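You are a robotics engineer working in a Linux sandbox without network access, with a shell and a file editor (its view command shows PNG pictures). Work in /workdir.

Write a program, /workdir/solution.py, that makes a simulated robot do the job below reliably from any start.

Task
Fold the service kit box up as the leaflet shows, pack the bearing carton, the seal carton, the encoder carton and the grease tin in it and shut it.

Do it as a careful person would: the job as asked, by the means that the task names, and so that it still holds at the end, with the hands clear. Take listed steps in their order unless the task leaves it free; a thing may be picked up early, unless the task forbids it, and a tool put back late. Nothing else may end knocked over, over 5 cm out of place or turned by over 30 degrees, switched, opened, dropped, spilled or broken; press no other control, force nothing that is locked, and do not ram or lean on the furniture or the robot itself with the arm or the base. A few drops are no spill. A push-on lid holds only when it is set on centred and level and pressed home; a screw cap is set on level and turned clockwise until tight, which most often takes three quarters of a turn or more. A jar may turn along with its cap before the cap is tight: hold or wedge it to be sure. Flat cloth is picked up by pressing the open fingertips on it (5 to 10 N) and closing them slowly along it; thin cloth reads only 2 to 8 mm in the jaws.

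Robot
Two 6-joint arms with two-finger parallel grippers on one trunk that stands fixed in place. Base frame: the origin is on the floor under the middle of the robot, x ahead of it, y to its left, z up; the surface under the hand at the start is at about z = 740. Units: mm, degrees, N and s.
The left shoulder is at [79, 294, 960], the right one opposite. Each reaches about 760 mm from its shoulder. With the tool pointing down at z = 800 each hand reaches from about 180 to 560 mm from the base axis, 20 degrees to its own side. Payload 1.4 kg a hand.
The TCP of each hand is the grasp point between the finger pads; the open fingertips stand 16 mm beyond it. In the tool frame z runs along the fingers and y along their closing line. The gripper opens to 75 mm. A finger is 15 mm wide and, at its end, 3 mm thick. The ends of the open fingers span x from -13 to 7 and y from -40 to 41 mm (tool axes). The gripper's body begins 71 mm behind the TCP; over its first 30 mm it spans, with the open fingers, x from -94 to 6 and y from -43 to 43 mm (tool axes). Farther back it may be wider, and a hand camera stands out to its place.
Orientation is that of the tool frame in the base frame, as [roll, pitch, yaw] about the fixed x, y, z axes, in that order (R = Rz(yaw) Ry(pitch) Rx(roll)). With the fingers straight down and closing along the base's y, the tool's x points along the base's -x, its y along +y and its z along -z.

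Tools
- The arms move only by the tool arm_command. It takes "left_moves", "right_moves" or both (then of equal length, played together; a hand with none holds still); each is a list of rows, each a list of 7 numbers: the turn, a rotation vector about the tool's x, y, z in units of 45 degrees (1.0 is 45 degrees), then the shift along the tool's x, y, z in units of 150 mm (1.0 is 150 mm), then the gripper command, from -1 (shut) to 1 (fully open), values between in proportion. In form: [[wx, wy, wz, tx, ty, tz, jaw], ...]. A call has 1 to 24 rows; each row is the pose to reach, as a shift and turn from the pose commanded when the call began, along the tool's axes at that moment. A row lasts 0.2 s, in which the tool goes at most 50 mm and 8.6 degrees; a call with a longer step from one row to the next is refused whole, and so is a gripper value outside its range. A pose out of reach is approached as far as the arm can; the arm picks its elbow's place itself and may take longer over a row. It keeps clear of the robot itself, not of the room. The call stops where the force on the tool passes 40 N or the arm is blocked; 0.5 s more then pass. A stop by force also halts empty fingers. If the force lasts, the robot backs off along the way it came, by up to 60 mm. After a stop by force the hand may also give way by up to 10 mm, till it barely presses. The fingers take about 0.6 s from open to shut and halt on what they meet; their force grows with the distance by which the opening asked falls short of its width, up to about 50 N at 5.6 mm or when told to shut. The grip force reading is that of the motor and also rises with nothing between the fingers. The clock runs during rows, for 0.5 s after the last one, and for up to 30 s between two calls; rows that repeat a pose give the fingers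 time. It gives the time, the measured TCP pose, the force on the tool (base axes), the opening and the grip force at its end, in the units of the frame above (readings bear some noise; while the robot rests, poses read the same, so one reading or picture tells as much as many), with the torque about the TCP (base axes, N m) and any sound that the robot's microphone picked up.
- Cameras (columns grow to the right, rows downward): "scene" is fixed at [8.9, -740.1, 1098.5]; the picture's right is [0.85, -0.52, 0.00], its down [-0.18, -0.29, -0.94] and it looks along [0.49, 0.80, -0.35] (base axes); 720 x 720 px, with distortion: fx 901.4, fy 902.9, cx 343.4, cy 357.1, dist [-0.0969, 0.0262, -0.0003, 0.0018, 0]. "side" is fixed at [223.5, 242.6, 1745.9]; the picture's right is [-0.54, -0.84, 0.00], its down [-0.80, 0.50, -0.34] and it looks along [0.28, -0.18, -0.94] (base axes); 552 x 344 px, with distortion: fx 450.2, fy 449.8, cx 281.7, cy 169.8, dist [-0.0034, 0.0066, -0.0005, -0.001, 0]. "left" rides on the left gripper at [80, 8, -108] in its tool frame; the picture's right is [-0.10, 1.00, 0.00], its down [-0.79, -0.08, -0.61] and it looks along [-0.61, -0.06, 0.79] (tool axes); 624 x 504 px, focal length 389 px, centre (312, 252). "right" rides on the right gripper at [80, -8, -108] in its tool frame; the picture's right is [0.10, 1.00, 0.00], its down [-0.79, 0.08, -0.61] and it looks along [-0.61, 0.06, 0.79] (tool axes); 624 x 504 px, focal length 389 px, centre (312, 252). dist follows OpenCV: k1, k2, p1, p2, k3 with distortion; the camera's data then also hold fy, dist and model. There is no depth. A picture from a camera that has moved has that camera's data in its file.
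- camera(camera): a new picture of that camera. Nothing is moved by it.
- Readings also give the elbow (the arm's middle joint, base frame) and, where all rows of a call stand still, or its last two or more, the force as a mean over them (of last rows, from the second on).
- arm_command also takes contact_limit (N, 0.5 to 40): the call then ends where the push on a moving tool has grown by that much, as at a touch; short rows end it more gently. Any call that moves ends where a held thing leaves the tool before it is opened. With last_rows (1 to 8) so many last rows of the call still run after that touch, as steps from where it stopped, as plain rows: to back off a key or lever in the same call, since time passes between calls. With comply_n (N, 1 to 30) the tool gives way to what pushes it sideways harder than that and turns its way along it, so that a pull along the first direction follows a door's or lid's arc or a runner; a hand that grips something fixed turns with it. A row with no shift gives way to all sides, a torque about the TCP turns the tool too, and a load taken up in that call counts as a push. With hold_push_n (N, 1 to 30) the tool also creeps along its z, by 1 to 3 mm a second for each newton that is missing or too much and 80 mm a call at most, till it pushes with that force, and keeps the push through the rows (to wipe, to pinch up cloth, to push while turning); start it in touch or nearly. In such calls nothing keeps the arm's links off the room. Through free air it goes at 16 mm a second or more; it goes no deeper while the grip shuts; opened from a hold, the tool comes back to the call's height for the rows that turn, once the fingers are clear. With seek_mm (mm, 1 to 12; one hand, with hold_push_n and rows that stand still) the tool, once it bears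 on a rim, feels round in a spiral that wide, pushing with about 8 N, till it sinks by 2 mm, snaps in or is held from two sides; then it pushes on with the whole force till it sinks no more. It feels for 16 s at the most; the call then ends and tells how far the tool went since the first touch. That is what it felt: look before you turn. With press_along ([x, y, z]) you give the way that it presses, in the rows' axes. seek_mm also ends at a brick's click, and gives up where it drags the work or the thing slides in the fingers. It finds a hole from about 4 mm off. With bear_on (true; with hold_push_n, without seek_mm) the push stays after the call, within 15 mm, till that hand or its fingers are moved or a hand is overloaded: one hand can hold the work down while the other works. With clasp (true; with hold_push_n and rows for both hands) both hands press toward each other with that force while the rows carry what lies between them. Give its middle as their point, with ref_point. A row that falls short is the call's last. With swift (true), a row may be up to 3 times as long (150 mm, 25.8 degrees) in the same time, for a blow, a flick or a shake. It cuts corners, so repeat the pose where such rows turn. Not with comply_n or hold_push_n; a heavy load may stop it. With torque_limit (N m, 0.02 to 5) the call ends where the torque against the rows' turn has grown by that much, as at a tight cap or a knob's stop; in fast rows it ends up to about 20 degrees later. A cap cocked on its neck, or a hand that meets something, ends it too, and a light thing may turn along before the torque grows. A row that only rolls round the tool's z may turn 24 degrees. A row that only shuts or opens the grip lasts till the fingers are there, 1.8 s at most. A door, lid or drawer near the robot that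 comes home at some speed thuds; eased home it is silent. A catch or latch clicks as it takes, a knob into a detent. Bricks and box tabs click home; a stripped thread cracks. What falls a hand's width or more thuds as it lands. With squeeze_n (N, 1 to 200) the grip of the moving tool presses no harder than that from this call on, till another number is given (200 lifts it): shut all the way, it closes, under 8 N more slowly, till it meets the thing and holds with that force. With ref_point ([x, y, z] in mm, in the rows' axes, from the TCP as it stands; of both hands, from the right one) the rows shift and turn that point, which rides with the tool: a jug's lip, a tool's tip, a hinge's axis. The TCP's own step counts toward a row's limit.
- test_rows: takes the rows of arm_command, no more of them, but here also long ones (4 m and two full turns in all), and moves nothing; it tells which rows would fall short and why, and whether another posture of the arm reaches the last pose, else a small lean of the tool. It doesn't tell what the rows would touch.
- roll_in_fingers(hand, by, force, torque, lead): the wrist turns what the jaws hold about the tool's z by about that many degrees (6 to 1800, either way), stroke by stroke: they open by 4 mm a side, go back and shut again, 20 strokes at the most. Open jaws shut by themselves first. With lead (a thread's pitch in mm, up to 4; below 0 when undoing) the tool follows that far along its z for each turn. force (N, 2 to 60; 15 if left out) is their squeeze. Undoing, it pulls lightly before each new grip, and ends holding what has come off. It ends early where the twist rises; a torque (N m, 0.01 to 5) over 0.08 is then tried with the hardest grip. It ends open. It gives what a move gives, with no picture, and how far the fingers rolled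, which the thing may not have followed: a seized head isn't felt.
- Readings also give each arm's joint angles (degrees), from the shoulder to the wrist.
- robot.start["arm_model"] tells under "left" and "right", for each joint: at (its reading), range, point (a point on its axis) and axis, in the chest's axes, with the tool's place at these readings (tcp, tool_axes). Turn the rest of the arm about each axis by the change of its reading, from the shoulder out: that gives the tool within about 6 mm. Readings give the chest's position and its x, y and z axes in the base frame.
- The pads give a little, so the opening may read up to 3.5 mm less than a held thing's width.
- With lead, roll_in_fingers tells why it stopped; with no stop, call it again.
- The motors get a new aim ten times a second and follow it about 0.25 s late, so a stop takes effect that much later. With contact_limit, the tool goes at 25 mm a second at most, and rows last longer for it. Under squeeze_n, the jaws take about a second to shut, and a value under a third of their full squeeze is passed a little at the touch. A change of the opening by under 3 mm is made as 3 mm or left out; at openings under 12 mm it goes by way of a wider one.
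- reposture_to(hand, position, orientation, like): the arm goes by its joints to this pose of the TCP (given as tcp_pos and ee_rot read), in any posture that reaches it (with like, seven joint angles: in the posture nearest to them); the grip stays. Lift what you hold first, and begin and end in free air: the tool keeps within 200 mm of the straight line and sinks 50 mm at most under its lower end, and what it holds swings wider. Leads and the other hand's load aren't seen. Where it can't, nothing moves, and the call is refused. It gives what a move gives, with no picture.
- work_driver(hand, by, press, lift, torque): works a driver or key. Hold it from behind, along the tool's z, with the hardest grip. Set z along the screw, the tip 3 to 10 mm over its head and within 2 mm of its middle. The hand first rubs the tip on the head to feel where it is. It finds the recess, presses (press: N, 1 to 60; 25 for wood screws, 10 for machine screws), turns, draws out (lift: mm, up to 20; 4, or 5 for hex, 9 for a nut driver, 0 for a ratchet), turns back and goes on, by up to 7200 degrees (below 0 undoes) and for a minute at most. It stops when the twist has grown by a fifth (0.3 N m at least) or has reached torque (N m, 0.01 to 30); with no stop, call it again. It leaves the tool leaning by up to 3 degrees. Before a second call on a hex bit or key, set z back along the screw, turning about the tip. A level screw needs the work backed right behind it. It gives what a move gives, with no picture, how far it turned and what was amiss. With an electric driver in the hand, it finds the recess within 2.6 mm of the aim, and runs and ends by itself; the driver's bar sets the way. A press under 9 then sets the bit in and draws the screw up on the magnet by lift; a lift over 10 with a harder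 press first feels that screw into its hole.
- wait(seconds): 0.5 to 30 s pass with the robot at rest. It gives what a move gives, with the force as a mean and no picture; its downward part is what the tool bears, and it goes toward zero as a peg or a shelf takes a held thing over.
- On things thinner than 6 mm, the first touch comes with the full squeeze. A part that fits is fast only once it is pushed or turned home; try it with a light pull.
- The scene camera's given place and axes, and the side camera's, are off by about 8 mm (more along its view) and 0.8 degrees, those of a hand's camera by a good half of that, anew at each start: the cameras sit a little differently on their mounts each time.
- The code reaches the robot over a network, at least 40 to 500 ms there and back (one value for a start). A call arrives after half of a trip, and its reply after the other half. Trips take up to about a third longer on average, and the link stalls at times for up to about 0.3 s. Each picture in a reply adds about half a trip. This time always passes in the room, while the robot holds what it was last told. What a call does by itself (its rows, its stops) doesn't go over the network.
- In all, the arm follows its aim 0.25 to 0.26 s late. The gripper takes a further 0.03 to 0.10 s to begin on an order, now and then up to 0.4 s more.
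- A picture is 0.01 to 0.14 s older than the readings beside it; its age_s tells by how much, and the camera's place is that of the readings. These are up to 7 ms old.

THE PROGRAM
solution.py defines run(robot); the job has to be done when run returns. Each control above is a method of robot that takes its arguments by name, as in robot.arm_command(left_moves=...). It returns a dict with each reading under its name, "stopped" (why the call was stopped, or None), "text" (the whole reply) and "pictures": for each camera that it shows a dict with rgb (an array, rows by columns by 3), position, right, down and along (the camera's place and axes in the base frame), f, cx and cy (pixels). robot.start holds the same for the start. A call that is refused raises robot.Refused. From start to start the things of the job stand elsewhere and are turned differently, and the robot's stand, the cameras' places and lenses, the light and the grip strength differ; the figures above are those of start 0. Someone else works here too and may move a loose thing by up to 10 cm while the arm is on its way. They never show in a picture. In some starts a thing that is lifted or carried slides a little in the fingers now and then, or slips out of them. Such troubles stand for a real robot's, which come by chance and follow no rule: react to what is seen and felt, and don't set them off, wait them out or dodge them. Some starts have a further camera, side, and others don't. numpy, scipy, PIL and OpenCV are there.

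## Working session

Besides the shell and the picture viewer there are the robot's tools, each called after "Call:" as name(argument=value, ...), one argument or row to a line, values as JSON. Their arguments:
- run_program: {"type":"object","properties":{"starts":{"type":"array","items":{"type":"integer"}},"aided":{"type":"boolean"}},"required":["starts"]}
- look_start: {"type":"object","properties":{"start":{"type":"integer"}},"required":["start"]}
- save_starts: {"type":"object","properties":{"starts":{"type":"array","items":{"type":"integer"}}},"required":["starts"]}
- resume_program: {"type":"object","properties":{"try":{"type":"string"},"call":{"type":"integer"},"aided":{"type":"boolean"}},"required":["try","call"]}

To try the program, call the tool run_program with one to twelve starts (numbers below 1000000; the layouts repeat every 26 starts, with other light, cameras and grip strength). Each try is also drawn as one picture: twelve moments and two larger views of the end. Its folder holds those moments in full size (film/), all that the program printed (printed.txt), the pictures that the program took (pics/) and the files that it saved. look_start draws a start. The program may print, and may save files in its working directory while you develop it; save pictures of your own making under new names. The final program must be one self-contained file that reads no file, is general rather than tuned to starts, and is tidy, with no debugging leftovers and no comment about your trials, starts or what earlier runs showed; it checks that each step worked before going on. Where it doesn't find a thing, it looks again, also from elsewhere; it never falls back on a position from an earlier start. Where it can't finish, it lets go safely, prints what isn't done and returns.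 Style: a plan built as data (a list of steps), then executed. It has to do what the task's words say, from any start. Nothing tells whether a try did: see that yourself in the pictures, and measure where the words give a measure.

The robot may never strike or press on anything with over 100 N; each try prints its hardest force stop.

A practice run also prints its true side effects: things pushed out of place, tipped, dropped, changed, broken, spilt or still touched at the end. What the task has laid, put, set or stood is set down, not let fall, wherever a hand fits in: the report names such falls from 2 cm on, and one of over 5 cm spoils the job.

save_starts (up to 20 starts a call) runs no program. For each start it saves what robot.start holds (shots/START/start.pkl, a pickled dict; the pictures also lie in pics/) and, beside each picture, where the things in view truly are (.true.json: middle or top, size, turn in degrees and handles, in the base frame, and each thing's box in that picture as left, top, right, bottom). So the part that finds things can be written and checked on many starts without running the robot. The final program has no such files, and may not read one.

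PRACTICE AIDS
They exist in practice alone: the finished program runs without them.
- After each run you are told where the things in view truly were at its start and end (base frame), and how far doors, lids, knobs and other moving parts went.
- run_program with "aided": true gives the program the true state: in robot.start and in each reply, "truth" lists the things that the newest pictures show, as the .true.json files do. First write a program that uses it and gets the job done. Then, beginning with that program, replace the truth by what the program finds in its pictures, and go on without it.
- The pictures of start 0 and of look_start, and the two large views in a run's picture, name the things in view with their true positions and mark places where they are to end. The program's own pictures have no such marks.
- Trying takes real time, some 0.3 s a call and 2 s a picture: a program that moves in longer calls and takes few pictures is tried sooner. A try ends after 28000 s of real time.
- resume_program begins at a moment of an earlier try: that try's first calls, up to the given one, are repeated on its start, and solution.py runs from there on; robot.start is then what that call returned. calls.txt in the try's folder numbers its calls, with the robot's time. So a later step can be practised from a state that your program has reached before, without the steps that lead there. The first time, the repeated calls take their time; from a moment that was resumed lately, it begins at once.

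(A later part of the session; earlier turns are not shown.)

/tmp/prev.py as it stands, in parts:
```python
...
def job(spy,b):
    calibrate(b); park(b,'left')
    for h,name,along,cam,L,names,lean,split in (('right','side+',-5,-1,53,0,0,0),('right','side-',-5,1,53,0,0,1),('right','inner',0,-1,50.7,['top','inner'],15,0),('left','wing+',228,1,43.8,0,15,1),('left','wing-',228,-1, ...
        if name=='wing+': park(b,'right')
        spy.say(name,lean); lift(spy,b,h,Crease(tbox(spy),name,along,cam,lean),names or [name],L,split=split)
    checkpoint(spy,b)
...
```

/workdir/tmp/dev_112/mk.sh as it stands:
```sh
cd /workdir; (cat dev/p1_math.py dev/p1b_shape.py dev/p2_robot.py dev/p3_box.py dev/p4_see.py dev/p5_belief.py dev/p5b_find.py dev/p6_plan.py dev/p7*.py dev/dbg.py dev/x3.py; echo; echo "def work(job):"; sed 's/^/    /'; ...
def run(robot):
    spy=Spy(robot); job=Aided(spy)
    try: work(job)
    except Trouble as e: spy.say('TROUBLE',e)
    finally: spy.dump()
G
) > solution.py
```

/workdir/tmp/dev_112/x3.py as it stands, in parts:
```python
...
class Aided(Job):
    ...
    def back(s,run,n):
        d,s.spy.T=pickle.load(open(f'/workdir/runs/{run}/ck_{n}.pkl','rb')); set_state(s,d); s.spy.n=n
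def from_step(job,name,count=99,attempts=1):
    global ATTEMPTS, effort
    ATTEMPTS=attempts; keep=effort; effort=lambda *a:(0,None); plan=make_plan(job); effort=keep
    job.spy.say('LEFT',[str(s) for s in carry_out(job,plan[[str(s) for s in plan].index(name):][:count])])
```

```bash
cd /workdir/dev; cat p6_plan.py p7a_slide.py; cat x3.py dbg.py dry.py
```

```text
# ---------------------------------------------------------------- planning

@dataclass
class Block:
    """Something in the room that the arms keep clear of."""
    centre: np.ndarray
    axes: np.ndarray
    half: np.ndarray

    def gaps(self, points):
        beyond = np.maximum(np.abs((points - self.centre) @ self.axes) - self.half, 0)
        return np.sqrt((beyond * beyond).sum(-1))


def panel_blocks(box, without=()):
    blocks = []
    for name, (r, t) in list(box.frames().items())[1:]:
        low, high = PANELS[name].outline.min(0), PANELS[name].outline.max(0)
        if name not in without:
            blocks.append(Block(r @ (low + high) / 2 + t, r, (high - low + CARD * EZ) / 2))
    return blocks


@dataclass
class Way:
    """One way for a hand to do its part: the poses it passes, and how unwelcome the way is."""
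    hand: str
    goals: list
    cost: float = 0.0
    detail: object = None
    balls: np.ndarray = None


def unease(gap, scale=8.0):
    """Small where there is room to spare, and prohibitive where there is none."""
    return np.exp(-np.maximum(gap, 0) / scale) * 3 + (gap < 0) * (10 - gap)


PROHIBITIVE = 10.0
REST = {"left": vec(5, 8, 88, 80, 0, 0), "right": vec(-5, 8, 88, 80, 0, 0)}


def other(hand):
    return HANDS[1 - HANDS.index(hand)]


def self_unease(told):
    return unease(trunk_gap(told) - 6) + unease(ball_gaps(told, told, HAND, UPPER) - 10)


def room_unease(points, blocks, part=BEYOND_TIPS):
    points, radii = points[..., part, :], RADII[part]
    gaps = points[..., 2] - TABLE
    for block in blocks:
        gaps = np.minimum(gaps, block.gaps(points))
    return unease((gaps - radii).min(-1) - 2, 5.0)


def off_table(points, edge):
    """Whether a fingertip that is to bear on the table is beyond its edge."""
    return ((points[..., TIPS, 2] < TABLE + 8) & (points[..., TIPS, 0] < edge + 4)).any((-1, -2))


def strain(arm, goals):
    """How near the joints come to their ends, the arm to being blocked and the wrist to giving way, over a row of goals."""
    slack, turns, give = arm.demands(goals)
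    room = np.minimum(joint_room(slack + turns), joint_room(slack)).min(-1)
    overload = np.maximum(np.radians(np.abs(turns)) * JOINT_STIFFNESS - WRIST_TORQUE, 0)[..., 3:].max((-1, -2))
    return unease(room - 3, 6.0) + unease(1.22 * MOST_GIVE - give.max(-1), 20.0) + overload, slack + turns


def stacked(ways):
    return Goal.stack([Goal.stack(w.goals) for w in ways])


def rank(body, ways, blocks, edge, most=300):
    """The ways that are in reach and clear of everything, the best first."""
    ranked = []
    for hand in HANDS:
        own = [w for w in ways if w.hand == hand]
        if not own:
            continue
        goals = stacked(own)
        cost, told = strain(body.arms[hand], goals)
        cost += [w.cost for w in own]
        keep = np.array([k for k in np.argsort(cost)[:2 * most] if cost[k] < PROHIBITIVE], int)
        if len(keep):
            points = [balls(hand, q[keep], goals.jaw[keep]) for q in (told, inverse(hand, goals.tcp, goals.axes))]
            cost = cost[keep] + self_unease(points[0]).max(1) + room_unease(points[1], blocks).max(1)
            cost += PROHIBITIVE * off_table(points[1], edge)
            ranked += [replace(own[k], cost=c, balls=np.concatenate([p, q]))
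                       for k, c, p, q in zip(keep, cost, *points) if c < PROHIBITIVE]
    return sorted(ranked, key=lambda w: w.cost)[:most]


def strain_elsewhere(arm, ways, box, places):
    """The least strain on an arm if the box, and its ways with it, lay at each of the places (x, y, yaw)."""
    own = [w for w in ways if w.hand == arm.name]
    own = own[::len(own) // 60 | 1]
    goals, costs = stacked(own), []
    for part in np.array_split(places, len(places) // 60 + 1):
        turn = rot(EZ, part[:, 2] - box.yaw)[:, None, None]
        point = apply(turn, goals.point - vec(*box.centre, 0)) + (part * (1, 1, 0))[:, None, None]
        moved = Goal(point, turn @ goals.axes, goals.jaw, goals.offset, apply(turn, goals.force), apply(turn, goals.moment))
        costs.append((strain(arm, moved)[0] + [w.cost for w in own]).min(1))
    return np.concatenate(costs)


def best_pair(workers, helpers, extra):
    """The two ways, one for each hand, that go together best."""
    best, lowest = None, np.inf
    for worker in workers:
        costs = np.array([worker.cost + w.cost + extra(worker, w) if w.hand != worker.hand else np.inf for w in helpers])
        able = np.nonzero(costs < min(lowest, PROHIBITIVE))[0]
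        if len(able):
            theirs = np.array([helpers[k].balls for k in able])
            gaps = np.min([ball_gaps(own, theirs, OUTERMOST, OUTERMOST) for own in worker.balls], (0, 2))
            costs = costs[able] + unease(gaps - 10, 12.0)
            if costs.min() < min(lowest, PROHIBITIVE):
                helper, lowest = helpers[able[costs.argmin()]], costs.min()
                best = replace(worker, cost=lowest - helper.cost), helper
    if best is None:
        raise Trouble("the two hands do not both get there")
    return best


def route(body, hand, end, jaw, blocks):
    """Joint angles to pass on a clear way to `end`, or None."""
    arm, idle = body.arms[hand], body.arms[other(hand)]
    start, chance = inverse(hand, *arm.commanded), np.random.default_rng(0)
    still = balls(idle.name, np.array([idle.q, inverse(idle.name, *idle.commanded)]), vec(idle.jaw, idle.jaw))

    def trouble(q):
        told, true = balls(hand, q, jaw), balls(hand, q + arm.error[:6], jaw) + arm.error[6:9]
        crowding = unease(ball_gaps(told[..., None, :, :], still, OUTERMOST, OUTERMOST).min(-1) - 12)
        return self_unease(told) + crowding + room_unease(true, blocks, np.s_[:])

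    def excess(q):
        """Only near its ends may the way be as tight as they are."""
        allowed = 1.5
        for tight, pose in zip(trouble(np.array([start, end])), (start, end)):
            near = np.linalg.norm(forward(hand, q)[0] - forward(hand, pose)[0], axis=-1) < 25
            allowed = np.maximum(allowed, (tight + 0.5) * near)
        return trouble(q) - allowed

    raised = lambda q, by: q + by * vec(0, -1, 0.1, 0.9, 0, 0)
    tries = [[(start, end)], [(raised(start, a), raised(end, b)) for a, b in product((6, 12, 20, 30), repeat=2)]]
    for spread in (8, 12, 25, 40):
        tries.append([tuple(raised(q, 14) + chance.normal(0, spread, 6) * (0.7, 0.5, 0.6, 0.8, 0.7, 1) for q in (start, end))
                      for _ in range(30)])
    for vias in tries:
        corners = np.clip([(start, *via, end) for via in vias], JOINT_LOW + 1, JOINT_HIGH - 1)
        worst = excess(np.linspace(corners[:, :-1], corners[:, 1:], 12, axis=2)).max((1, 2))
        length = np.abs(np.diff(corners, axis=1)).max(2).sum(1)
        for k in np.argsort(worst + length / 60):
            if worst[k] <= 0 and excess(np.linspace(corners[k, :-1], corners[k, 1:], 60, axis=1)).max() <= 0.3:
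                return [q for q, before in zip(corners[k, 1:], corners[k]) if np.abs(q - before).max() > 0.1] or [end]
    return None


# --------------------------------------------------------- sliding the box

def carried(goal, box, there):
    """A goal that has moved with the box."""
    turn = rot(EZ, there.yaw - box.yaw)
    return replace(goal, point=there.at(0, 0) + turn @ (goal.point - box.at(0, 0)), axes=turn @ goal.axes)


HANDLES = {"side+": (-35, 0, 35), "side-": (-35, 0, 35), "wing+": (225,), "wing-": (225,), "flap": (0,)}


def slide(job, goal):
    """Take the box by a panel that stands up, and slide it to a place or a part of the way."""
    box = job.box
    walls = {n: places for n, places in HANDLES.items() if box.angles[n] > 55 and ("side" in n or box.angles["back"] < 5)}
    grips = job.plan(hold_ways(box, walls), box, walls) if walls else []
    for share in (1, 0.6, 0.3):
        there = box.toward(goal, share)
        later = lambda w: [carried(g, box, b) for g in w.goals for b in (box.toward(there, 0.5), there)]
        ways = [replace(w, goals=w.goals + later(w), cost=w.cost + 2 * ("side" not in w.detail.name)) for w in grips]
        ways = rank(job.body, ways, list(job.things.values()), job.edge)
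        if ways:
            break
    else:
        raise Trouble("the box cannot be slid")
    way, hand = ways[0], ways[0].hand
    job.note("slide", hand, way.detail.name, way.detail.stance, "%.1f" % way.cost)
    job.rest(other(hand))
    hold(job, way)
    end = wall_grip(way.detail, there, 0, UPRIGHT).shifted(-job.miss(hand, wall_grip(way.detail, job.box, 0, UPRIGHT)))
    job.move(hand, end, step=15, turn=3)
    release(job, hand, end.shifted(job.aim(hand, end, 2.5)))
    job.belief.expect_place(there, 10)
    job.look(hand, "scene")
    turn = rot(EZ, job.box.yaw - box.yaw)
    for thing in job.things.values():
        if box.holds(thing.centre):
            thing.centre, thing.axes = job.box.at(0, 0) + turn @ (thing.centre - box.at(0, 0)), turn @ thing.axes


def overhangs(box, edge):
    return min(box.centre[0] - 65, box.outline()[:, 0].mean() - 70) < edge


def crowding(job, box, there):
    """How unwelcome a place for the box is, for the table's edge and what stands in the way."""
    def overlaps(b):
        points = b.outline()
        gaps = [t.gaps(points * LEVEL + (TABLE + 2) * EZ).min() for t in job.things.values() if not box.holds(t.centre)]
        return np.array(gaps)

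    fixed = np.array([name not in CELLS for name, t in job.things.items() if not box.holds(t.centre)])
    least = np.min([overlaps(box.toward(there, share)) for share in (0.25, 0.5, 0.75, 1)], 0)
    struck = least < np.minimum(overlaps(box) - 1, np.where(fixed, 25, 8))
    return (struck * np.where(fixed, PROHIBITIVE, 3)).sum() + PROHIBITIVE * (overhangs(there, job.edge) or there.outline()[:, 0].min() < 175)


GOOD_ENOUGH = 4.5


def effort(job, step, box):
    """The chosen ways for a step, and their cost."""
    try:
        ways = step.choose(job, box)
    except Trouble:
        return 2 * PROHIBITIVE, None
    return sum(w.cost for w in ways), ways


def rough_effort(job, step, box, places):
    """A quick estimate of a step's cost with the box at each of the places."""
    workers, helpers = step.workers(job, box), step.helpers(job, box)
    costs = [strain_elsewhere(job.arms[h], workers, box, places) for h in HANDS]
    if helpers:
        costs = [c + strain_elsewhere(job.arms[other(h)], helpers, box, places) for c, h in zip(costs, HANDS)]
    return np.minimum(*costs)


def better_place(job, steps, present):
    """A place for the box that suits the next step, and if it can be those after it."""
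    box = job.box
    if all(box.angles[name] < 55 for name in HANDLES):
        return None
    places = np.array(list(product(range(330, 520, 25), range(-160, 161, 40), np.arange(-45, 46, 15) + 180 * round(box.yaw / 180))), float)
    boxes = [replace(box, centre=p[:2], yaw=p[2]) for p in places]
    extra = np.array([crowding(job, box, b) + box.distance(b) / 250 for b in boxes])
    keep = np.nonzero(extra < PROHIBITIVE)[0]
    rough, later = rough_effort(job, steps[0], box, places[keep]), steps[0].outcome(box)
    keep, rough = keep[rough < PROHIBITIVE], rough[rough < PROHIBITIVE]
    if not len(keep):
        return None
    for step in steps[1:4]:
        extra[keep] += 0.3 * np.minimum(rough_effort(job, step, later, places[keep]), 2 * GOOD_ENOUGH)
        later = step.outcome(later)
    best, lowest, tried = None, np.inf, []
    for k in keep[np.argsort(rough + extra[keep])]:
        if len(tried) >= (8 if best else 25):
            break
        if all(boxes[k].distance(b) > 45 for b in tried):
            tried.append(boxes[k])
            cost = effort(job, steps[0], boxes[k])[0]
            if cost < min(0.75 * present, PROHIBITIVE) and cost + extra[k] < lowest:
                best, lowest = boxes[k], cost + extra[k]
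    return best


def arrange(job, steps, comfort):
    """Ways for the first of the steps. The box is slid to a better place first if they are awkward."""
    cost, ways = effort(job, steps[0], job.box)
    cost += PROHIBITIVE * overhangs(job.box, job.edge - 25)
    for allowed in np.minimum(comfort + vec(0, 2, 4, 5), PROHIBITIVE):
        there = better_place(job, steps, cost) if cost > allowed else None
        if there is None:
            break
        job.note("awkward", steps[0], "%.1f" % cost, "to", there.centre, there.yaw)
        slide(job, there)
        cost, ways = effort(job, steps[0], job.box)
    if ways is None:
        raise Trouble("it is out of reach")
    job.note("==", steps[0], [(w.hand, getattr(w.detail, "stance", None) or [getattr(d, "stance", d) for d in w.detail or ()], round(float(w.cost), 1)) for w in ways])
    job.make_room(ways[-1])
    return ways


TRUE={'side-':'left side','side+':'right side','front ear-':'left front ear','front ear+':'right front ear','back ear-':'left back ear','back ear+':'right back ear','front':'front wall','top':'wall top','inner':'inner wall','back':'back wall','lid':'lid','wing-':'left lid wing','wing+':'right lid wing','flap':'lid flap'}
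SHORT={n:''.join(w[0] for w in n.split())+(n[-1] if n[-1] in '+-' else n[1]) for n in TRUE}
import time,copy
HELP=False; DEEP=False
def defl(a): return '%.0fmm %.0f°'%(np.linalg.norm(a.commanded[0]-a.read_tcp),np.linalg.norm(turn_of(a.commanded[1].T@a.read_axes)))
def plain(v):
    if isinstance(v,(Goal,Block)): return ('$',type(v).__name__,dict(v.__dict__))
    return {k:plain(x) for k,x in v.items()} if isinstance(v,dict) else copy.deepcopy(v)
def unplain(v):
    if isinstance(v,tuple) and len(v)==3 and isinstance(v[0],str) and v[0]=='$': return globals()[v[1]](**v[2])
    return {k:unplain(x) for k,x in v.items()} if isinstance(v,dict) else copy.deepcopy(v)
def state(j): return plain({'arms':{h:a.__dict__ for h,a in j.arms.items()},'belief':{k:v for k,v in j.belief.__dict__.items() if k!='body'},'job':{k:v for k,v in j.__dict__.items() if k not in('body','arms','belief','spy','t0','plan_')}})
def set_state(j,d):
    d=unplain(d); j.__dict__.update(d['job']); j.belief.__dict__.update(d['belief'])
    for h,a in j.arms.items(): a.__dict__.update(d['arms'][h])
class Aided(Job):
    def __init__(s,spy):
        if not {'left','right'}<=set(spy.start.get('pictures') or {}): spy.start=pickle.load(open('/workdir/shots/17/start.pkl','rb'))
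        super().__init__(spy); s.spy=spy; s.t0=time.time()
    def compare(s):
        T=s.spy.T; b=s.box
        if '' not in T: return 'box %.0f,%.0f,%.1f '%(*b.centre,b.yaw)+' '.join('%s=%.0f'%(SHORT[n],b.angles[n]) for n in TRUE if b.angles[n]>1.5)
        t=T['']; out='box %.0f,%.0f,%.0f d(%.0f,%.0f,%.1f) '%(*b.centre,b.yaw,*(b.centre-t['centre'][:2]),wrap(2*(b.yaw-t['yaw']))/2)
        for n in TRUE:
            v=T.get(TRUE[n],{'now':0})['now']
            if max(v,b.angles[n])>1.5: out+='%s=%.0f%s '%(SHORT[n],v,'(%+.0f)'%(b.angles[n]-v) if abs(b.angles[n]-v)>2.5 else '')
        return out
    def survey(s):
        views=super().survey(); T=s.spy.T
        s.spy.say('survey',s.compare(),'edge',s.edge,[agreement(v,s.box) for v in views],[(n[0],None if b is None else (b.centre-T[n]['centre'] if n in T else b.centre)[:2].round().tolist()) for n,b in s.things.items()],{h:a.error.round(1).tolist() for h,a in s.arms.items()},'t=%.0f/%.0f'%(s.body.reply['time'],time.time()-s.t0)); s.ck()
    def look(s,*cams,**kw):
        d,n,t=state(s),s.spy.n,time.process_time(); tips={h:(a.at()-s.box.at(0,0))@s.box.axes for h,a in s.arms.items()}; views=None
        try:
            views=super().look(*cams,**kw); return views
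        finally:
            pickle.dump((d,cams,kw,dict(s.spy.T),s.spy.n),open(f'look_{n}.pkl','wb'))
            jump=[((s.arms[h].at()-s.box.at(0,0))@s.box.axes-tips[h]).round().astype(int).tolist() for h in cams if h in HANDS]
            s.spy.say('look',''.join(c[0] for c in cams),','.join(SHORT[n] for n in named(kw.get('folds') or {})),jump,'LOST' if views is None else [agreement(v,s.box) for v in views],s.compare(),'t=%.0f/%.0f/%.1f'%(s.body.reply['time'],time.time()-s.t0,time.process_time()-t))
            if HELP and '' in s.spy.T:
                for n in TRUE:
                    v=s.spy.T.get(TRUE[n],{'now':0})['now']
                    if abs(v-s.box.angles[n])>6: s.belief.assume([FOLD[n]],v,1.0); s.spy.say('HELPED',n)
    def note(s,tag,*a):
        if len(a)==2 and isinstance(a[1],Crease):
            h,c=a; m=s.arms[h]; o=s.arms[other(h)]; R=m.pose()[1]; f=lambda off:'(%.0f,%.0f)'%((m.at(off)-c.point)@c.out,(m.at(off)-c.point)@c.up)
            s.spy.say('  ',tag,'out',f(c.outer_tip(m.width)),'in',f(c.inner_tip(m.width)),'ph%.0f'%math.degrees(math.atan2(R[:,2]@c.out,-R[:,2]@c.up)),'w%.0f S%.0f'%(m.width,m.grip),m.load.round().astype(int).tolist(),defl(m),'|',o.load.round().astype(int).tolist(),s.spy.angles())
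            if DEEP:
                dq=inverse(h,*m.commanded)-m.q; pl,sp,tcp,_=chain(h,m.q); J=np.hstack([np.cross(sp,tcp-pl)/1000,sp]); W=-np.r_[m.load,s.body.reply[h+'_wrist_torque']]
                s.spy.say('      dq',dq.round(1).tolist(),'Kdq',(np.radians(dq)*JOINT_STIFFNESS).round(2).tolist(),'tau',(J@W).round(2).tolist())
        else: s.spy.say(tag,*a)
    def ck(s): pickle.dump((state(s),s.spy.T),open(f'ck_{s.spy.n}.pkl','wb')); s.spy.say('CHECKPOINT',s.spy.n)
    def back(s,run,n):
        d,s.spy.T=pickle.load(open(f'/workdir/runs/{run}/ck_{n}.pkl','rb')); set_state(s,d); s.spy.n=n
def from_step(job,name,count=99,attempts=1):
    global ATTEMPTS, effort
    ATTEMPTS=attempts; keep=effort; effort=lambda *a:(0,None); plan=make_plan(job); effort=keep
    job.spy.say('LEFT',[str(s) for s in carry_out(job,plan[[str(s) for s in plan].index(name):][:count])])


# ---- development aids
import pickle, os, glob
class Spy:
    """Wraps the robot: counts calls, keeps the truth, logs."""
    def __init__(s, robot):
        s.r=robot; s.start=robot.start; s.Refused=robot.Refused; s.n=0; s.T={}; s.log=[]; s.take(robot.start); s.f=open('trace.txt','w')
    def take(s, r):
        new={t['name'].replace('service kit box','').strip():t for t in r.get('truth') or []}
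        s.T.update(new)
        if '' in s.T:
            b=s.T['']; R=rot(EZ,b['yaw']); loc=lambda p:(np.array(p)-b['centre'])@R
            for child,parent,k,sg,h in (('lid','back wall',1,1,81.6),('wall top','front wall',1,-1,81.6)):
                if child in new and parent not in new:
                    p=loc(new[child]['pivot']); s.T[parent]={'now':math.degrees(math.atan2(p[2],sg*p[k]-h))}
    def __getattr__(s, name):
        def call(**kw):
            r=getattr(s.r,name)(**kw); s.n+=1; s.take(r)
            s.log.append((s.n,name,{k:v for k,v in r.items() if k!='pictures'},{c:{k:v for k,v in p.items() if k!='rgb'} for c,p in (r.get('pictures') or {}).items()}))
            for x in r['text'].split('\n'):
                if 'reach' in x or 'heard' in x or 'leant' in x or x.startswith('stopped'): s.say('   !',x[:150])
            return r
        return call
    def say(s,*a):
        print(s.n,*a,file=s.f); s.f.flush()
    def ang(s,*names): return '/'.join('%.0f'%s.T[x]['now'] if x in s.T else '?' for x in names)
    def box(s):
        t=s.T['']; return vec(t['centre'][0],t['centre'][1],743),t['yaw']
    def angles(s):
        if '' not in s.T: return ''
        t=s.T['']; return ' '.join(f"{''.join(w[0] for w in k.split())}={v['now']:.0f}" for k,v in s.T.items() if 'now' in v and abs(v['now'])>1.5)+" @%.0f,%.0f,%.0f"%(*t['centre'][:2],t['yaw'])
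    def dump(s): pickle.dump(s.log,open('log.pkl','wb'))
exec(open('/workdir/dev/replay.py').read())
ROOMS=pickle.load(open('/workdir/tmp/rooms.pkl','rb'))
class Still:
    Refused=ValueError
    def __init__(s,i): s.start=util.load(i)
def dry(i):
    job=Job(Still(i)); job.note=lambda *a:None; job.ck=lambda:None
    c,y=util.box_truth(i); job.belief.x[54:57]=c[0],c[1],np.degrees(y)
    job.edge,extra=ROOMS[i]; job.things.update({k:Block(*v) for k,v in extra.items()})
    T=util.truth(i)
    for n in SIZES:
        t=T[n]; job.things[n]=Block(vec(*t.get('centre',t.get('middle'))),rot(EZ,t['yaw']),SIZES[n]/2)
    return job
def setbox(job,b):
    job.belief.x[54:57]=(*b.centre,b.yaw)
    for n,a in b.angles.items(): job.belief.x[FOLD[n]]=a
```

```bash
cd /workdir/dev; cat p7d_lid.py; cat p3_box.py
```

```text
# ------------------------------------------------------------------ the lid

class LidStep(Step):
    """The helping hand holds the box by a wall, at its front."""

    def touched(self):
        return family("back")

    def creases(self):
        return {"back": (0, 45), "lid": (0, 15)}

    def progress(self, job):
        return lid_slope(job.box)

    def done(self, job):
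        return self.progress(job) > self.least - self.tries

    def helpers(self, job, box):
        return hold_ways(box, {"front": (-40, 0, 40), "side+": (-48,), "side-": (-48,)})

    def rank_helpers(self, job, ways, box):
        return job.plan(ways, box, FRONT_PANELS)

    def act(self, job, worker, helper):
        grip = hold(job, helper)
        job.move(helper.hand, replace(grip, force=-12 * EZ))
        job.approach(worker)
        self.work(job, worker)
        release(job, helper.hand, grip)
        job.look(worker.hand, helper.hand, folds=self.creases())


class Peel(LidStep):
    """Take the lid off the table by its flap."""

    @staticmethod
    def path(box, crease, end):
        shapes = [box.folded({"back": back, "lid": min(back / 2, 10), "flap": box.angles["flap"] - min(back / 4, 5)})
                  for back in np.linspace(box.angles["back"], end, 8)]
        return [wall_grip(crease, shape, 0) for shape in shapes]

    def workers(self, job, box):
        ways = []
        for (hand, crease, cost), end in product(stances(box, "flap", (-25, 0, 25)), (55, 48, 42)):
            path = self.path(box, crease, end)
            goals = [drawn_back(path[0], 55), drawn_back(path[0], 0), path[-1], drawn_back(path[2], 55)]
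            ways.append(Way(hand, goals, cost + (55 - end) / 8 * (1 + self.tries), (crease, end)))
        return ways

    def work(self, job, way):
        hand, path = way.hand, self.path(job.box, *way.detail)
        shift = job.aim(hand, drawn_back(path[0], 35))
        job.move(hand, path[0].shifted(shift, jaw=36), step=20)
        job.move(hand, path[0].shifted(shift), hold=3, squeeze_n=20)
        job.move(hand, *path)
        job.aim(hand, path[-1], 3)
        job.move(hand, *path[:1:-1], *(drawn_back(path[2], by) for by in (0, 0, 55)))


# The lid's way: the back wall's angle and the lid's, how far along the lid the leading fingertip is,
# the hand's roll, its opening and its push. At the end the other finger stands behind the back wall.
LID_WAY = np.array([(8, 0, 125, -70, 0, 0), (20, 2, 124, -70, 0, 0.5), (32, 6, 120, -70, 0, 1), (50, 9, 100, -66, 0, 1.5),
                    (75, 10, 78, -58, 0, 2), (91, 14, 62, -48, 0, 2.5), (90, 30, 60, -42, OPEN, 2.5), (90, 45, 60, -38, OPEN, 3),
                    (90, 68, 60, -38, OPEN, 3.5), (90, 90, 60, -34, OPEN, 6)])
FLEX = 0.4  # mm that a fingertip yields to each newton without the readings showing it


def lid_slope(box):
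    return box.angles["back"] + box.angles["lid"]


def lid_goal(box, crease, slope):
    """The leading fingertip on the lid's outer face, when the lid has turned this far in all."""
    back, lid, along, roll, jaw, push = (np.interp(slope, LID_WAY[:, :2].sum(1), column) for column in LID_WAY.T)
    crease, shape = crease.on(box), box.folded({"back": back, "lid": lid})
    off = np.interp(slope, (8, 22, 38, 140, 150), (17, 11, 4, 3.5, 1.5))
    point = shape.on("lid", crease.stance[0], LID_V + along, FLEX * push - off)
    return Goal(point, crease.axes(roll), jaw, vec(0, crease.camera * jaw / 2, TIP), push * crease.ray(slope + 90))


def push_ways(box, end):
    ways = []
    for hand, crease, _ in stances(box, "back", (-30, 0, 30), (-40, -25, -10, 10, 25, 40)):
        goals = [lid_goal(box, crease, slope) for slope in np.linspace(lid_slope(box), end, 5)]
        behind = goals[0].slack().shifted(85 * crease.out)
        ways.append(Way(hand, [behind] + goals, (abs(crease.lean) + abs(crease.stance[0])) / 60, crease))
    return ways


def push_lid(job, way, begin, end, shifts):
    for slope in [s for s in (30, 50, 70, 88, 104, 120, 135, 144, 150, 155) if begin + 3 < s <= end]:
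        job.track({way.hand: lid_goal(job.box, way.detail, slope)}, shifts, step=20)
        job.note("  slope %.0f" % slope, shifts[way.hand].round(), job.arms[way.hand].load.round(), job.spy.angles())


def get_under_lid(job, way):
    first = lid_goal(job.box, way.detail, lid_slope(job.box))
    job.move(way.hand, first.shifted(job.aim(way.hand, first.slack().shifted(85 * way.detail.out), 2) - 3 * EZ))


class Raise(LidStep):
    """Push the lid up till the back wall stands, which sets its crease."""

    def workers(self, job, box):
        return push_ways(box, 104)

    def rank_helpers(self, job, ways, box):
        return job.plan(ways, box.folded({"back": 90, "lid": 18}), FRONT_PANELS)

    def work(self, job, way):
        get_under_lid(job, way)
        push_lid(job, way, lid_slope(job.box), 104, {way.hand: np.zeros(3)})
        back = [lid_goal(job.box, way.detail, slope).slack() for slope in (85, 70, 55, 40)]
        job.move(way.hand, *back, back[-1].shifted(70 * way.detail.out))


class Shut(Step):
    """One hand pushes the lid over. The other one first keeps the box from sliding, then steers the flap in."""
    LEAN, TUCK = 54.0, 155.0

    def done(self, job):
        return lid_slope(job.box) > 172 and job.box.angles["flap"] > 72

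    def touched(self):
        return family("back")

    def creases(self):
        return {"back": (20, 95), "lid": (0, 95)}

    def from_front(self, box, v, height, push=0.0):
        """The open hand leans so far that its fingers' sloping edges stand upright."""
        return Goal(box.at(0, v, height), tool_axes(box.yaw - 90, self.LEAN), OPEN, vec(-1, 0, TIP), push * box.axes[:, 1])

    def on_flap(self, box, slope, flap, push):
        """The fingertips on the flap's outer face, near its edge."""
        shape = box.folded({"back": 90, "lid": slope - 90, "flap": flap})
        _, v, height = (shape.on("flap", 0, FLAP_V + 35, -CARD / 2) - box.at(0, 0)) @ box.axes
        return self.from_front(box, v, max(height, 60), push)

    def workers(self, job, box):
        return push_ways(box, self.TUCK)

    def helpers(self, job, box):
        goals = [self.from_front(box, v, height) for v, height in ((-118, 36), (-83, 36), (-64, 68))]
        return [Way(hand, goals) for hand in HANDS]

    def rank_helpers(self, job, ways, box):
        return job.plan(ways, box, family("back"))

    def act(self, job, worker, helper):
        front, rear, shifts = helper.hand, worker.hand, {worker.hand: np.zeros(3)}
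        job.approach(helper)
        ahead, stop = -job.box.axes[:, 1], self.from_front(job.box, -HALF_V - CARD / 2, 36)
        job.move(front, stop.shifted(job.aim(front, stop.shifted(10 * ahead)) - ahead), step=8)
        job.approach(worker)
        get_under_lid(job, worker)
        push_lid(job, worker, lid_slope(job.box), 135, shifts)
        job.ck()
        job.look(front, folds={"back": (85, 95), "lid": (25, 65)})
        box = job.box
        beside = self.on_flap(box, self.TUCK, box.angles["flap"], 0).shifted(20 * ahead)
        job.move(front, job.arms[front].goal.shifted(30 * ahead), beside.shifted(15 * ahead))
        push_lid(job, worker, 135, self.TUCK, shifts)
        shifts[front] = job.aim(front, beside)
        for slope, flap, push in ((155, 76, 1), (155, 90, 2), (156, 104, 3), (160, 103, 3), (164, 101, 3), (168, 98, 3), (171, 96, 2)):
            on_lid, on_flap = lid_goal(box, worker.detail, slope), self.on_flap(box, slope, flap, push)
            job.track({front: on_flap, rear: replace(on_lid, force=on_lid.force + 0.5 * push * ahead)}, shifts, 0.5, step=10)
            job.note("  tuck", slope, flap, [shifts[h].round() for h in (front, rear)], job.spy.angles())
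        free = on_flap.slack().shifted(shifts[front])
        job.follow({front: [free, free.shifted(40 * ahead + 10 * EZ)], rear: [on_lid.shifted(shifts[rear])]}, step=12)
        home = lid_goal(box, worker.detail, 180).shifted(shifts[rear])
        job.move(rear, home, step=12, hold=3)
        job.move(rear, home.slack(), home.slack().shifted(70 * EZ - 30 * ahead))
        for name in ("wing+", "wing-", "flap"):
            job.belief.assume([FOLD[name]], 89, 1.0)
        job.look(front, rear, folds={"back": (80, 95), "lid": (55, 95)})


# ---------------------------------------------------------- the box's shape
# Box frame: origin in the middle of the floor, u across, v toward the lid.

TABLE, CARD = 740.0, 3.0
HALF_U, HALF_V, WALL = 91.5, 81.6, 53.0
EAR_V, ROLL_V, LID_V, FLAP_V, WING_U = 78.2, 141.5, 134.6, 287.4, 87.0


@dataclass
class Panel:
    parent: str
    pivot: np.ndarray
    axis: np.ndarray
    outline: np.ndarray


def make_panels():
    def panel(parent, pivot, axis, outline):
        points = np.array([(*p, 0) for p in outline], float)
        if np.cross(points, np.roll(points, -1, 0))[:, 2].sum() < 0:
            points = points[::-1]
        return Panel(parent, vec(*pivot, 0), np.asarray(axis, float), points)

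    def both_halves(half):
        return half + [(-u, v) for u, v in reversed(half)]

    panels = {
        "floor": panel("", (0, 0), EX, both_halves([(HALF_U, -HALF_V), (HALF_U, HALF_V)])),
        "front": panel("floor", (0, -HALF_V), -EX, both_halves([(HALF_U, -HALF_V), (HALF_U, -LID_V)])),
        "top": panel("front", (0, -LID_V), -EX, both_halves([(89, -LID_V), (89, -ROLL_V)])),
        "inner": panel("top", (0, -ROLL_V), -EX, both_halves(
            [(89, -ROLL_V), (86.5, -192.2), (68, -192.2), (66, -195), (36, -195), (34, -192.2)])),
        "back": panel("floor", (0, HALF_V), EX, both_halves([(HALF_U, HALF_V), (HALF_U, LID_V)])),
        "lid": panel("back", (0, LID_V), EX, both_halves([(WING_U, LID_V), (WING_U, FLAP_V)])),
        "flap": panel("lid", (0, FLAP_V), EX, both_halves([(82, FLAP_V), (70, 331.8)])),
    }
    ear = [(94, EAR_V), (142.6, EAR_V), (142.6, 118.7), (132.6, 139), (94, 139)]
    wing = [(WING_U, 140.5), (102.5, 148), (119, 167.2), (130.8, 192), (130.8, 264.5), (WING_U, 282)]
    for s, mark in ((1, "+"), (-1, "-")):
        side = [(HALF_U, -EAR_V), (HALF_U + WALL, -EAR_V), (HALF_U + WALL, EAR_V), (HALF_U, EAR_V)]
        panels["side" + mark] = panel("floor", (s * HALF_U, 0), -s * EY, [(s * u, v) for u, v in side])
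        panels["wing" + mark] = panel("lid", (s * WING_U, 0), -s * EY, [(s * u, v) for u, v in wing])
        for t, end in ((-1, "front"), (1, "back")):
            panels[f"{end} ear{mark}"] = panel("side" + mark, (0, t * EAR_V), t * EX, [(s * u, t * v) for u, v in ear])
    return panels


PANELS = make_panels()


def edge_samples(spacing=5.0):
    """Points along the panels' edges: panel index, place, direction."""
    rows = []
    for k, p in enumerate(PANELS.values()):
        for a, b in zip(p.outline, np.roll(p.outline, -1, 0)):
            count = int(np.linalg.norm(b - a) / spacing)
            rows += [(k, a + (b - a) * (i + 0.5) / count, unit(b - a)) for i in range(count)]
    return [np.array(column) for column in zip(*rows)]


def blank_map():
    """The panel that each cell of the flat blank belongs to, four cells to the millimetre."""
    cells = np.full((2800, 2800), 255, np.uint8)
    for k, p in enumerate(PANELS.values()):
        cv2.fillPoly(cells, [(4 * p.outline[:, 1::-1] + 1400).round().astype(np.int32)], k)
    return cells


EDGE_PANEL, EDGE_PLACE, EDGE_ALONG = edge_samples()
BLANK_MAP = blank_map()


@dataclass
class Box:
    """Where the box lies and how far each crease is folded."""
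    centre: np.ndarray
    yaw: float
    angles: dict = field(default_factory=lambda: dict.fromkeys(PANELS, 0.0))

    @property
    def axes(self):
        return rot(EZ, self.yaw)

    def at(self, u, v, height=0.0):
        """A place given from the floor's upper face."""
        return vec(*self.centre, TABLE + CARD) + self.axes @ vec(u, v, height)

    def folded(self, angles):
        return replace(self, angles={**self.angles, **angles})

    def toward(self, other, share):
        return replace(self, centre=self.centre + (other.centre - self.centre) * share, yaw=self.yaw + (other.yaw - self.yaw) * share)

    def distance(self, other):
        """About how far its ends have to go."""
        return np.linalg.norm(other.centre - self.centre) + 3 * abs(wrap(other.yaw - self.yaw))

    def holds(self, point):
        return bool((np.abs((point - self.at(0, 0)) @ self.axes)[:2] < (HALF_U - 12, HALF_V - 12)).all())

    def outline(self):
        """Points along the edges of all panels."""
        return np.concatenate([EDGE_PLACE[EDGE_PANEL == k][::3] @ r.T + t for k, (r, t) in enumerate(list(self.frames().values())[1:])])

    def frames(self):
        out = {"": (self.axes, vec(*self.centre, TABLE + CARD / 2))}
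        for name, p in PANELS.items():
            (r, t), own = out[p.parent], rot(p.axis, self.angles[name])
            out[name] = r @ own, t + r @ (p.pivot - own @ p.pivot)
        return out

    def on(self, name, u, v, height=0.0):
        """Where a point of the flat blank has gone with its panel."""
        r, t = self.frames()[name]
        return r @ vec(u, v, height) + t

    def solids(self):
        """The corners of each panel, given from the box's foot."""
        frames = replace(self, centre=np.zeros(2), yaw=0.0).frames()
        return [(1, (np.vstack([p.outline - CARD / 2 * EZ, p.outline + CARD / 2 * EZ]) @ frames[n][0].T + frames[n][1] - TABLE * EZ))
                for n, p in PANELS.items()]

    def first_hit(self, origin, rays):
        """After how many of its lengths each ray meets the card."""
        nearest = np.full(rays.shape[:-1], np.inf)
        for k, (r, t) in enumerate(list(self.frames().values())[1:]):
            start, ahead = (origin - t) @ r, rays @ r
            for level in (-CARD / 2, CARD / 2):
                far = (level - start[2]) / (ahead[..., 2] + 1e-9)
                cell = np.clip(4 * (start[:2] + far[..., None] * ahead[..., :2]) + 1400.5, 0, 2799).astype(int)
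                nearest = np.where((BLANK_MAP[cell[..., 0], cell[..., 1]] == k) & (far > 0), np.minimum(nearest, far), nearest)
        return nearest
```

```bash
cd /workdir; cat > tmp/b1.txt <<'E'
job.back('113_start17',862)
from_step(job,'shut lid',1,3)
E
bash dev/mk.sh < tmp/b1.txt; python3 -c "import solution"; cat dev/br.sh dev/t.sh dev/r.sh; ls runs | tail -12
```

```text
#!/bin/bash
# brief: steps, troubles, helped, last look of each step
f=/workdir/runs/$1/trace.txt
python3 - $f ${2:-0} <<'PY'
import sys,re
L=[l.rstrip().replace('np.float64','') for l in open(sys.argv[1]) if l[0].isdigit() and int(l.split()[0])>=int(sys.argv[2])]
last=None;looks=0
def short(l):
    m=re.search(r'box (\S+) (d\(\S+\))?(.*?)t=(\d+)',l)
    if not m: return ''
    return '@'+m[1]+' '+' '.join(x for x in m[3].split() if re.search(r'\([+-](\d\d|[5-9])\)',x) or x.split('=')[0] in names)+' t='+m[4]
names=[];out=''
for l in L:
    w=l.split()
    if w[1]=='look':
        if len(w)>3 and not w[3].startswith('['): names=w[3].split(','); out+=' '+'/'.join(re.search(r' '+re.escape(n)+r'=(\S+)',l)[1] if re.search(r' '+re.escape(n)+r'=(\S+)',l) else '0' for n in names)
        if 'LOST' in l: out+=' LOST@'+w[0]
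        last=l
    elif w[1]=='==':
        names=[]
        if out: print(out,short(last) if last else '')
        out=w[0]+' '+re.sub(r"[\[\]' ]|<.*?>| at 0x\w+>",'',l[l.index('['):]).replace('left','L').replace('right','R'); out=w[0]+' '+l[l.index('==')+3:l.index('[')]+out[len(w[0]):]+' ->'
    elif w[1] in('TROUBLE','HELPED','LEFT','awkward') or (w[1]=='!' and 'click' not in l):
        out+=' {'+' '.join(w[:1]+w[1:])[:95]+'}'
print(out,short(last) if last else '')
PY
#!/bin/bash
# compact raw trace: t.sh run from to [drop-regex]
W=400 bash /workdir/dev/tr.sh $1 $2 $3 | sed -E "s/ (${4:-lbe|rbe|be[-+]|llw|rlw|lf|w[-+]|fl})=-?[0-9]+(\([-+0-9]+\))?//g; s/, /,/g; s/ +/ /g" | cut -c1-${C:-150}
#!/bin/bash
C=170 bash /workdir/dev/t.sh $1 $2 $3 | sed -E 's/ (ls|rs|lfe)=[0-9]+//g; s/ \| \[[-0-9,]*\]//; s/ [0-9]+mm [0-9]+°//; s/ @.*//' | grep -v CHECKP
110_start17
110_start22
110_start3
110_start6
111_start3
112_start17
113_start0
113_start17
113_start2
113_start22
113_start4
113_start5
```

Call:
resume_program(
  try="113_start17",
  call=862,
  aided=true,
)

```text
start 17: the program ran to its end; ended at 1635 s after 54 calls; force stops 0; side effects: none; picture: runs/114_start17/film.png
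truly, at the start (base frame, mm): service kit box middle [391.0, -77.0, 741.0], turned 0.0 degrees; bearing carton middle [302.0, -438.0, 748.0], turned 109.0 degrees; service kit box inside top [391.0, -75.0, 743.0], turned 0.0 degrees; seal carton middle [438.0, -441.0, 748.0], turned -105.0 degrees; encoder carton middle [551.0, 367.0, 749.0], turned 67.0 degrees; grease tin middle [265.0, 311.0, 749.0], turned 45.0 degrees; service kit box left back ear middle [273.0, 31.0, 741.0], turned to 0.0 degrees (shut 90.0, open 0.0); service kit box left lid wing middle [284.0, 138.0, 741.0], turned to 0.0 degrees (shut 90.0, open 0.0); service kit box back wall middle [391.0, 31.0, 741.0], turned to -0.0 degrees (shut 90.0, open 0.0); service kit box left side middle [272.0, -76.0, 741.0], turned to 0.0 degrees (shut 90.0, open 0.0); service kit box lid middle [391.0, 134.0, 741.0], turned to 0.0 degrees (shut 90.0, open 0.0); service kit box left front ear middle [272.0, -184.0, 741.0], turned to -0.0 degrees (shut 90.0, open 0.0); service kit box front wall middle [390.0, -185.0, 741.0], turned to -0.0 degrees (shut 90.0, open 0.0); service kit box wall top middle [390.0, -215.0, 741.0], turned to -0.0 degrees (shut 90.0, open 0.0); service kit box inner wall middle [390.0, -244.0, 741.0], turned to -0.0 degrees (shut 90.0, open 0.0); service kit box lid flap middle [391.0, 233.0, 741.0], turned to 0.0 degrees (shut 90.0, open 0.0)
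truly, at the end (base frame, mm): service kit box middle [413.0, -86.0, 741.0], turned -1.0 degrees; bearing carton middle [369.0, -118.0, 751.0], turned -91.0 degrees; service kit box inside top [413.0, -84.0, 743.0], turned -1.0 degrees; seal carton middle [448.0, -117.0, 751.0], turned 89.0 degrees; encoder carton middle [374.0, -50.0, 752.0], turned -91.0 degrees; grease tin middle [457.0, -48.0, 752.0], turned 118.0 degrees; service kit box wall top middle [411.0, -164.0, 795.0], turned to 78.7 degrees (shut 90.0, open 0.0); service kit box front wall middle [411.0, -168.0, 768.0], turned to 89.6 degrees (shut 90.0, open 0.0); service kit box inner wall middle [411.0, -161.0, 770.0], turned to 100.4 degrees (shut 90.0, open 0.0); service kit box lid flap middle [411.0, -156.0, 766.0], turned to 85.2 degrees (shut 90.0, open 0.0); service kit box back wall middle [414.0, -3.0, 768.0], turned to 87.9 degrees (shut 90.0, open 0.0); service kit box lid middle [413.0, -79.0, 791.0], turned to 94.6 degrees (shut 90.0, open 0.0); service kit box left back ear middle [352.0, -6.0, 768.0], turned to 89.7 degrees (shut 90.0, open 0.0); service kit box right back ear middle [476.0, -9.0, 768.0], turned to 89.8 degrees (shut 90.0, open 0.0); service kit box left lid wing middle [325.0, -80.0, 771.0], turned to 88.1 degrees (shut 90.0, open 0.0); service kit box right lid wing middle [499.0, -83.0, 771.0], turned to 92.1 degrees (shut 90.0, open 0.0)
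truly, parts that move: service kit box left back ear turns from 90 (shut) to 0 (open) degrees: 0 at the start, -40.4 to 156.4 on the way, 89.7 at the end; service kit box left lid wing turns from 90 (shut) to 0 (open) degrees: 0 at the start, 0 to 157.4 on the way, 88.1 at the end; service kit box back wall turns from 90 (shut) to 0 (open) degrees: -0 at the start, -2.8 to 90.5 on the way, 87.9 at the end; service kit box left side turns from 90 (shut) to 0 (open) degrees: 0 at the start, 0 to 150.7 on the way, 89.5 at the end; service kit box lid turns from 90 (shut) to 0 (open) degrees: 0 at the start, -0.9 to 94.6 on the way, 94.6 at the end; service kit box left front ear turns from 90 (shut) to 0 (open) degrees: -0 at the start, -40.5 to 156.1 on the way, 89.6 at the end; service kit box front wall turns from 90 (shut) to 0 (open) degrees: -0 at the start, -0.6 to 90.6 on the way, 89.6 at the end; service kit box wall top turns from 90 (shut) to 0 (open) degrees: -0 at the start, -0.4 to 85 on the way, 78.7 at the end
```

```bash
cd /workdir; cat runs/114_start17/trace.txt | cut -c1-260; cat runs/114_start17/printed.txt
```

```text
862 awkward shut lid 20.0 to [405. -80.] 0.0
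862 slide right side- (0, -1, 15) 0.1
864 look r  [[0, 1, 0]] [(90, 0)] box 439,-121,15 d(-7,4,0.2) s-=89 s+=89 fe-=90(-3) fe+=90(-4) be-=89 be+=88 fr=90 to=79 in=100 ba=35 w-=88 w+=93 fl=62  t=1567/16/1.0
876 look rs  [[0, 4, 0]] [(186, 11), (474, 1)] box 405,-85,-1 d(-8,2,0.1) s-=90 s+=89 fe-=90(-3) fe+=90(-4) be-=89 be+=88 fr=90 to=79 in=100 ba=34 w-=88 w+=93 fl=62  t=1581/28/2.2
876 == shut lid [('left', (0, -1, 10), 0.6), ('right', [], 0.2)]
878 look r  [[0, 1, 0]] [(44, 5)] box 405,-87,-1 d(-8,0,0.2) s-=90 s+=89 fe-=90(-3) fe+=90(-4) be-=89 be+=88 fr=90 to=79 in=100 ba=34 w-=88 w+=93 fl=62  t=1587/32/0.8
886 look l  [[-1, -1, 0]] [(3, 36), (352, 1), (437, 2)] box 405,-85,-1 d(-8,1,0.1) s-=90 s+=89 fe-=90(-3) fe+=90(-4) be-=89 be+=88 fr=90 to=79 in=100 ba=35 w-=88 w+=92 fl=62  t=1600/45/2.2
889   slope 50 [ 0.  0. -1.] [ 1. -0. -4.] lbe=89 llw=88 bw=49 ls=90 lfe=90 fw=90 wt=79 iw=100 lf=62 rlw=92 rfe=90 rs=89 rbe=88 @413,-86,-1
890   slope 70 [ 2.  1. -1.] [-2. -0. -3.] lbe=89 llw=88 bw=67 ls=90 l=3 lfe=90 fw=90 wt=79 iw=100 lf=62 rlw=92 rfe=90 rs=89 rbe=88 @413,-86,-1
891   slope 88 [ 1.  3. -3.] [-4.  1.  1.] lbe=89 llw=88 bw=84 ls=90 l=5 lfe=90 fw=90 wt=79 iw=100 lf=62 rlw=92 rfe=90 rs=89 rbe=89 @413,-86,-1
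892   slope 104 [ 1.  2. -3.] [-7.  4.  1.] lbe=90 llw=88 bw=90 ls=90 l=13 lfe=90 fw=90 wt=79 iw=100 lf=62 rlw=92 rfe=90 rs=89 rbe=90 @413,-86,-1
893   slope 120 [ 0.  1. -4.] [-0.  2.  1.] lbe=90 llw=88 bw=90 ls=90 l=27 lfe=90 fw=90 wt=79 iw=100 lf=62 rlw=92 rfe=90 rs=89 rbe=90 @413,-86,-1
894   slope 135 [-0.  1. -5.] [-5.  3.  3.] lbe=90 llw=88 bw=90 ls=90 l=44 lfe=90 fw=90 wt=79 iw=100 lf=62 rlw=92 rfe=90 rs=89 rbe=90 @413,-86,-1
894 CHECKPOINT 894
896 look r ba,li [[-1, -1, 0]] [(44, 8), (314, 1)] box 405,-85,-1 d(-8,1,0.2) s-=90 s+=89 fe-=90(-3) fe+=90(-4) be-=90(-3) be+=90(-3) fr=90 to=79 in=100 ba=90 li=44 w-=88 w+=92 fl=62  t=1611/59/3.7
898   slope 144 [-0.  2. -5.] [-1.  2.  2.] lbe=90 llw=88 bw=90 ls=90 l=52 lfe=90 fw=90 wt=79 iw=100 lf=62 rlw=92 rfe=90 rs=89 rbe=90 @413,-86,-1
899   slope 150 [-1.  2. -5.] [-1.  2.  0.] lbe=90 llw=88 bw=90 ls=90 l=60 lfe=90 fw=90 wt=79 iw=100 lf=62 rlw=92 rfe=90 rs=89 rbe=90 @413,-86,-1
900   slope 155 [-1.  2. -5.] [-0.  0.  3.] lbe=90 llw=88 bw=90 ls=90 l=65 lfe=90 fw=90 wt=79 iw=100 lf=62 rlw=92 rfe=90 rs=89 rbe=90 @413,-86,-1
904   tuck 155 76 [array([1., 3., 0.]), array([-1.,  2., -4.])] lbe=90 llw=88 bw=90 ls=90 l=67 lfe=90 fw=90 wt=79 iw=100 lf=70 rlw=92 rfe=90 rs=89 rbe=90 @413,-86,-1
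905   tuck 155 90 [array([ 1.,  3., -0.]), array([-1.,  2., -3.])] lbe=90 llw=88 bw=90 ls=90 l=68 lfe=90 fw=90 wt=79 iw=100 lf=81 rlw=92 rfe=90 rs=89 rbe=90 @412,-86,-1
906   tuck 156 104 [array([-0.,  2., -3.]), array([-1.,  2., -1.])] lbe=89 llw=88 bw=86 ls=90 l=74 lfe=90 fw=90 wt=79 iw=100 lf=89 rlw=92 rfe=90 rs=89 rbe=89 @412,-86,-1
907   tuck 160 103 [array([ 0.,  2., -4.]), array([ 0.,  1., -1.])] lbe=89 llw=88 bw=86 ls=90 l=76 lfe=90 fw=90 wt=79 iw=100 lf=96 rlw=92 rfe=90 rs=89 rbe=89 @412,-86,-1
908   tuck 164 101 [array([ 1.,  0., -4.]), array([ 0., -0.,  1.])] lbe=89 llw=88 bw=86 ls=90 l=80 lfe=90 fw=90 wt=79 iw=100 lf=96 rlw=92 rfe=90 rs=89 rbe=89 @413,-86,-1
909   tuck 168 98 [array([ 2., -1., -4.]), array([ 1., -1.,  2.])] lbe=89 llw=88 bw=87 ls=90 l=84 lfe=90 fw=90 wt=79 iw=100 lf=92 rlw=92 rfe=90 rs=89 rbe=89 @413,-85,-1
910   tuck 171 96 [array([ 2., -1., -3.]), array([ 1., -2.,  4.])] lbe=89 llw=88 bw=87 ls=90 l=87 lfe=90 fw=90 wt=79 iw=100 lf=91 rlw=92 rfe=90 rs=89 rbe=89 @413,-85,-1
916 look rl ba,li [[0, 1, 0], [1, -1, 1]] [(50, 7), (80, 0), (296, 1)] box 405,-86,-1 d(-8,0,0.1) s-=90 s+=89 fe-=90(-4) fe+=90(-4) be-=90(-3) be+=90 fr=90 to=79 in=100 ba=88 li=95 w-=88 w+=92(-3) fl=85(+4)  t=1634/82/6.0
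916 CHECKPOINT 916
916 LEFT []
```

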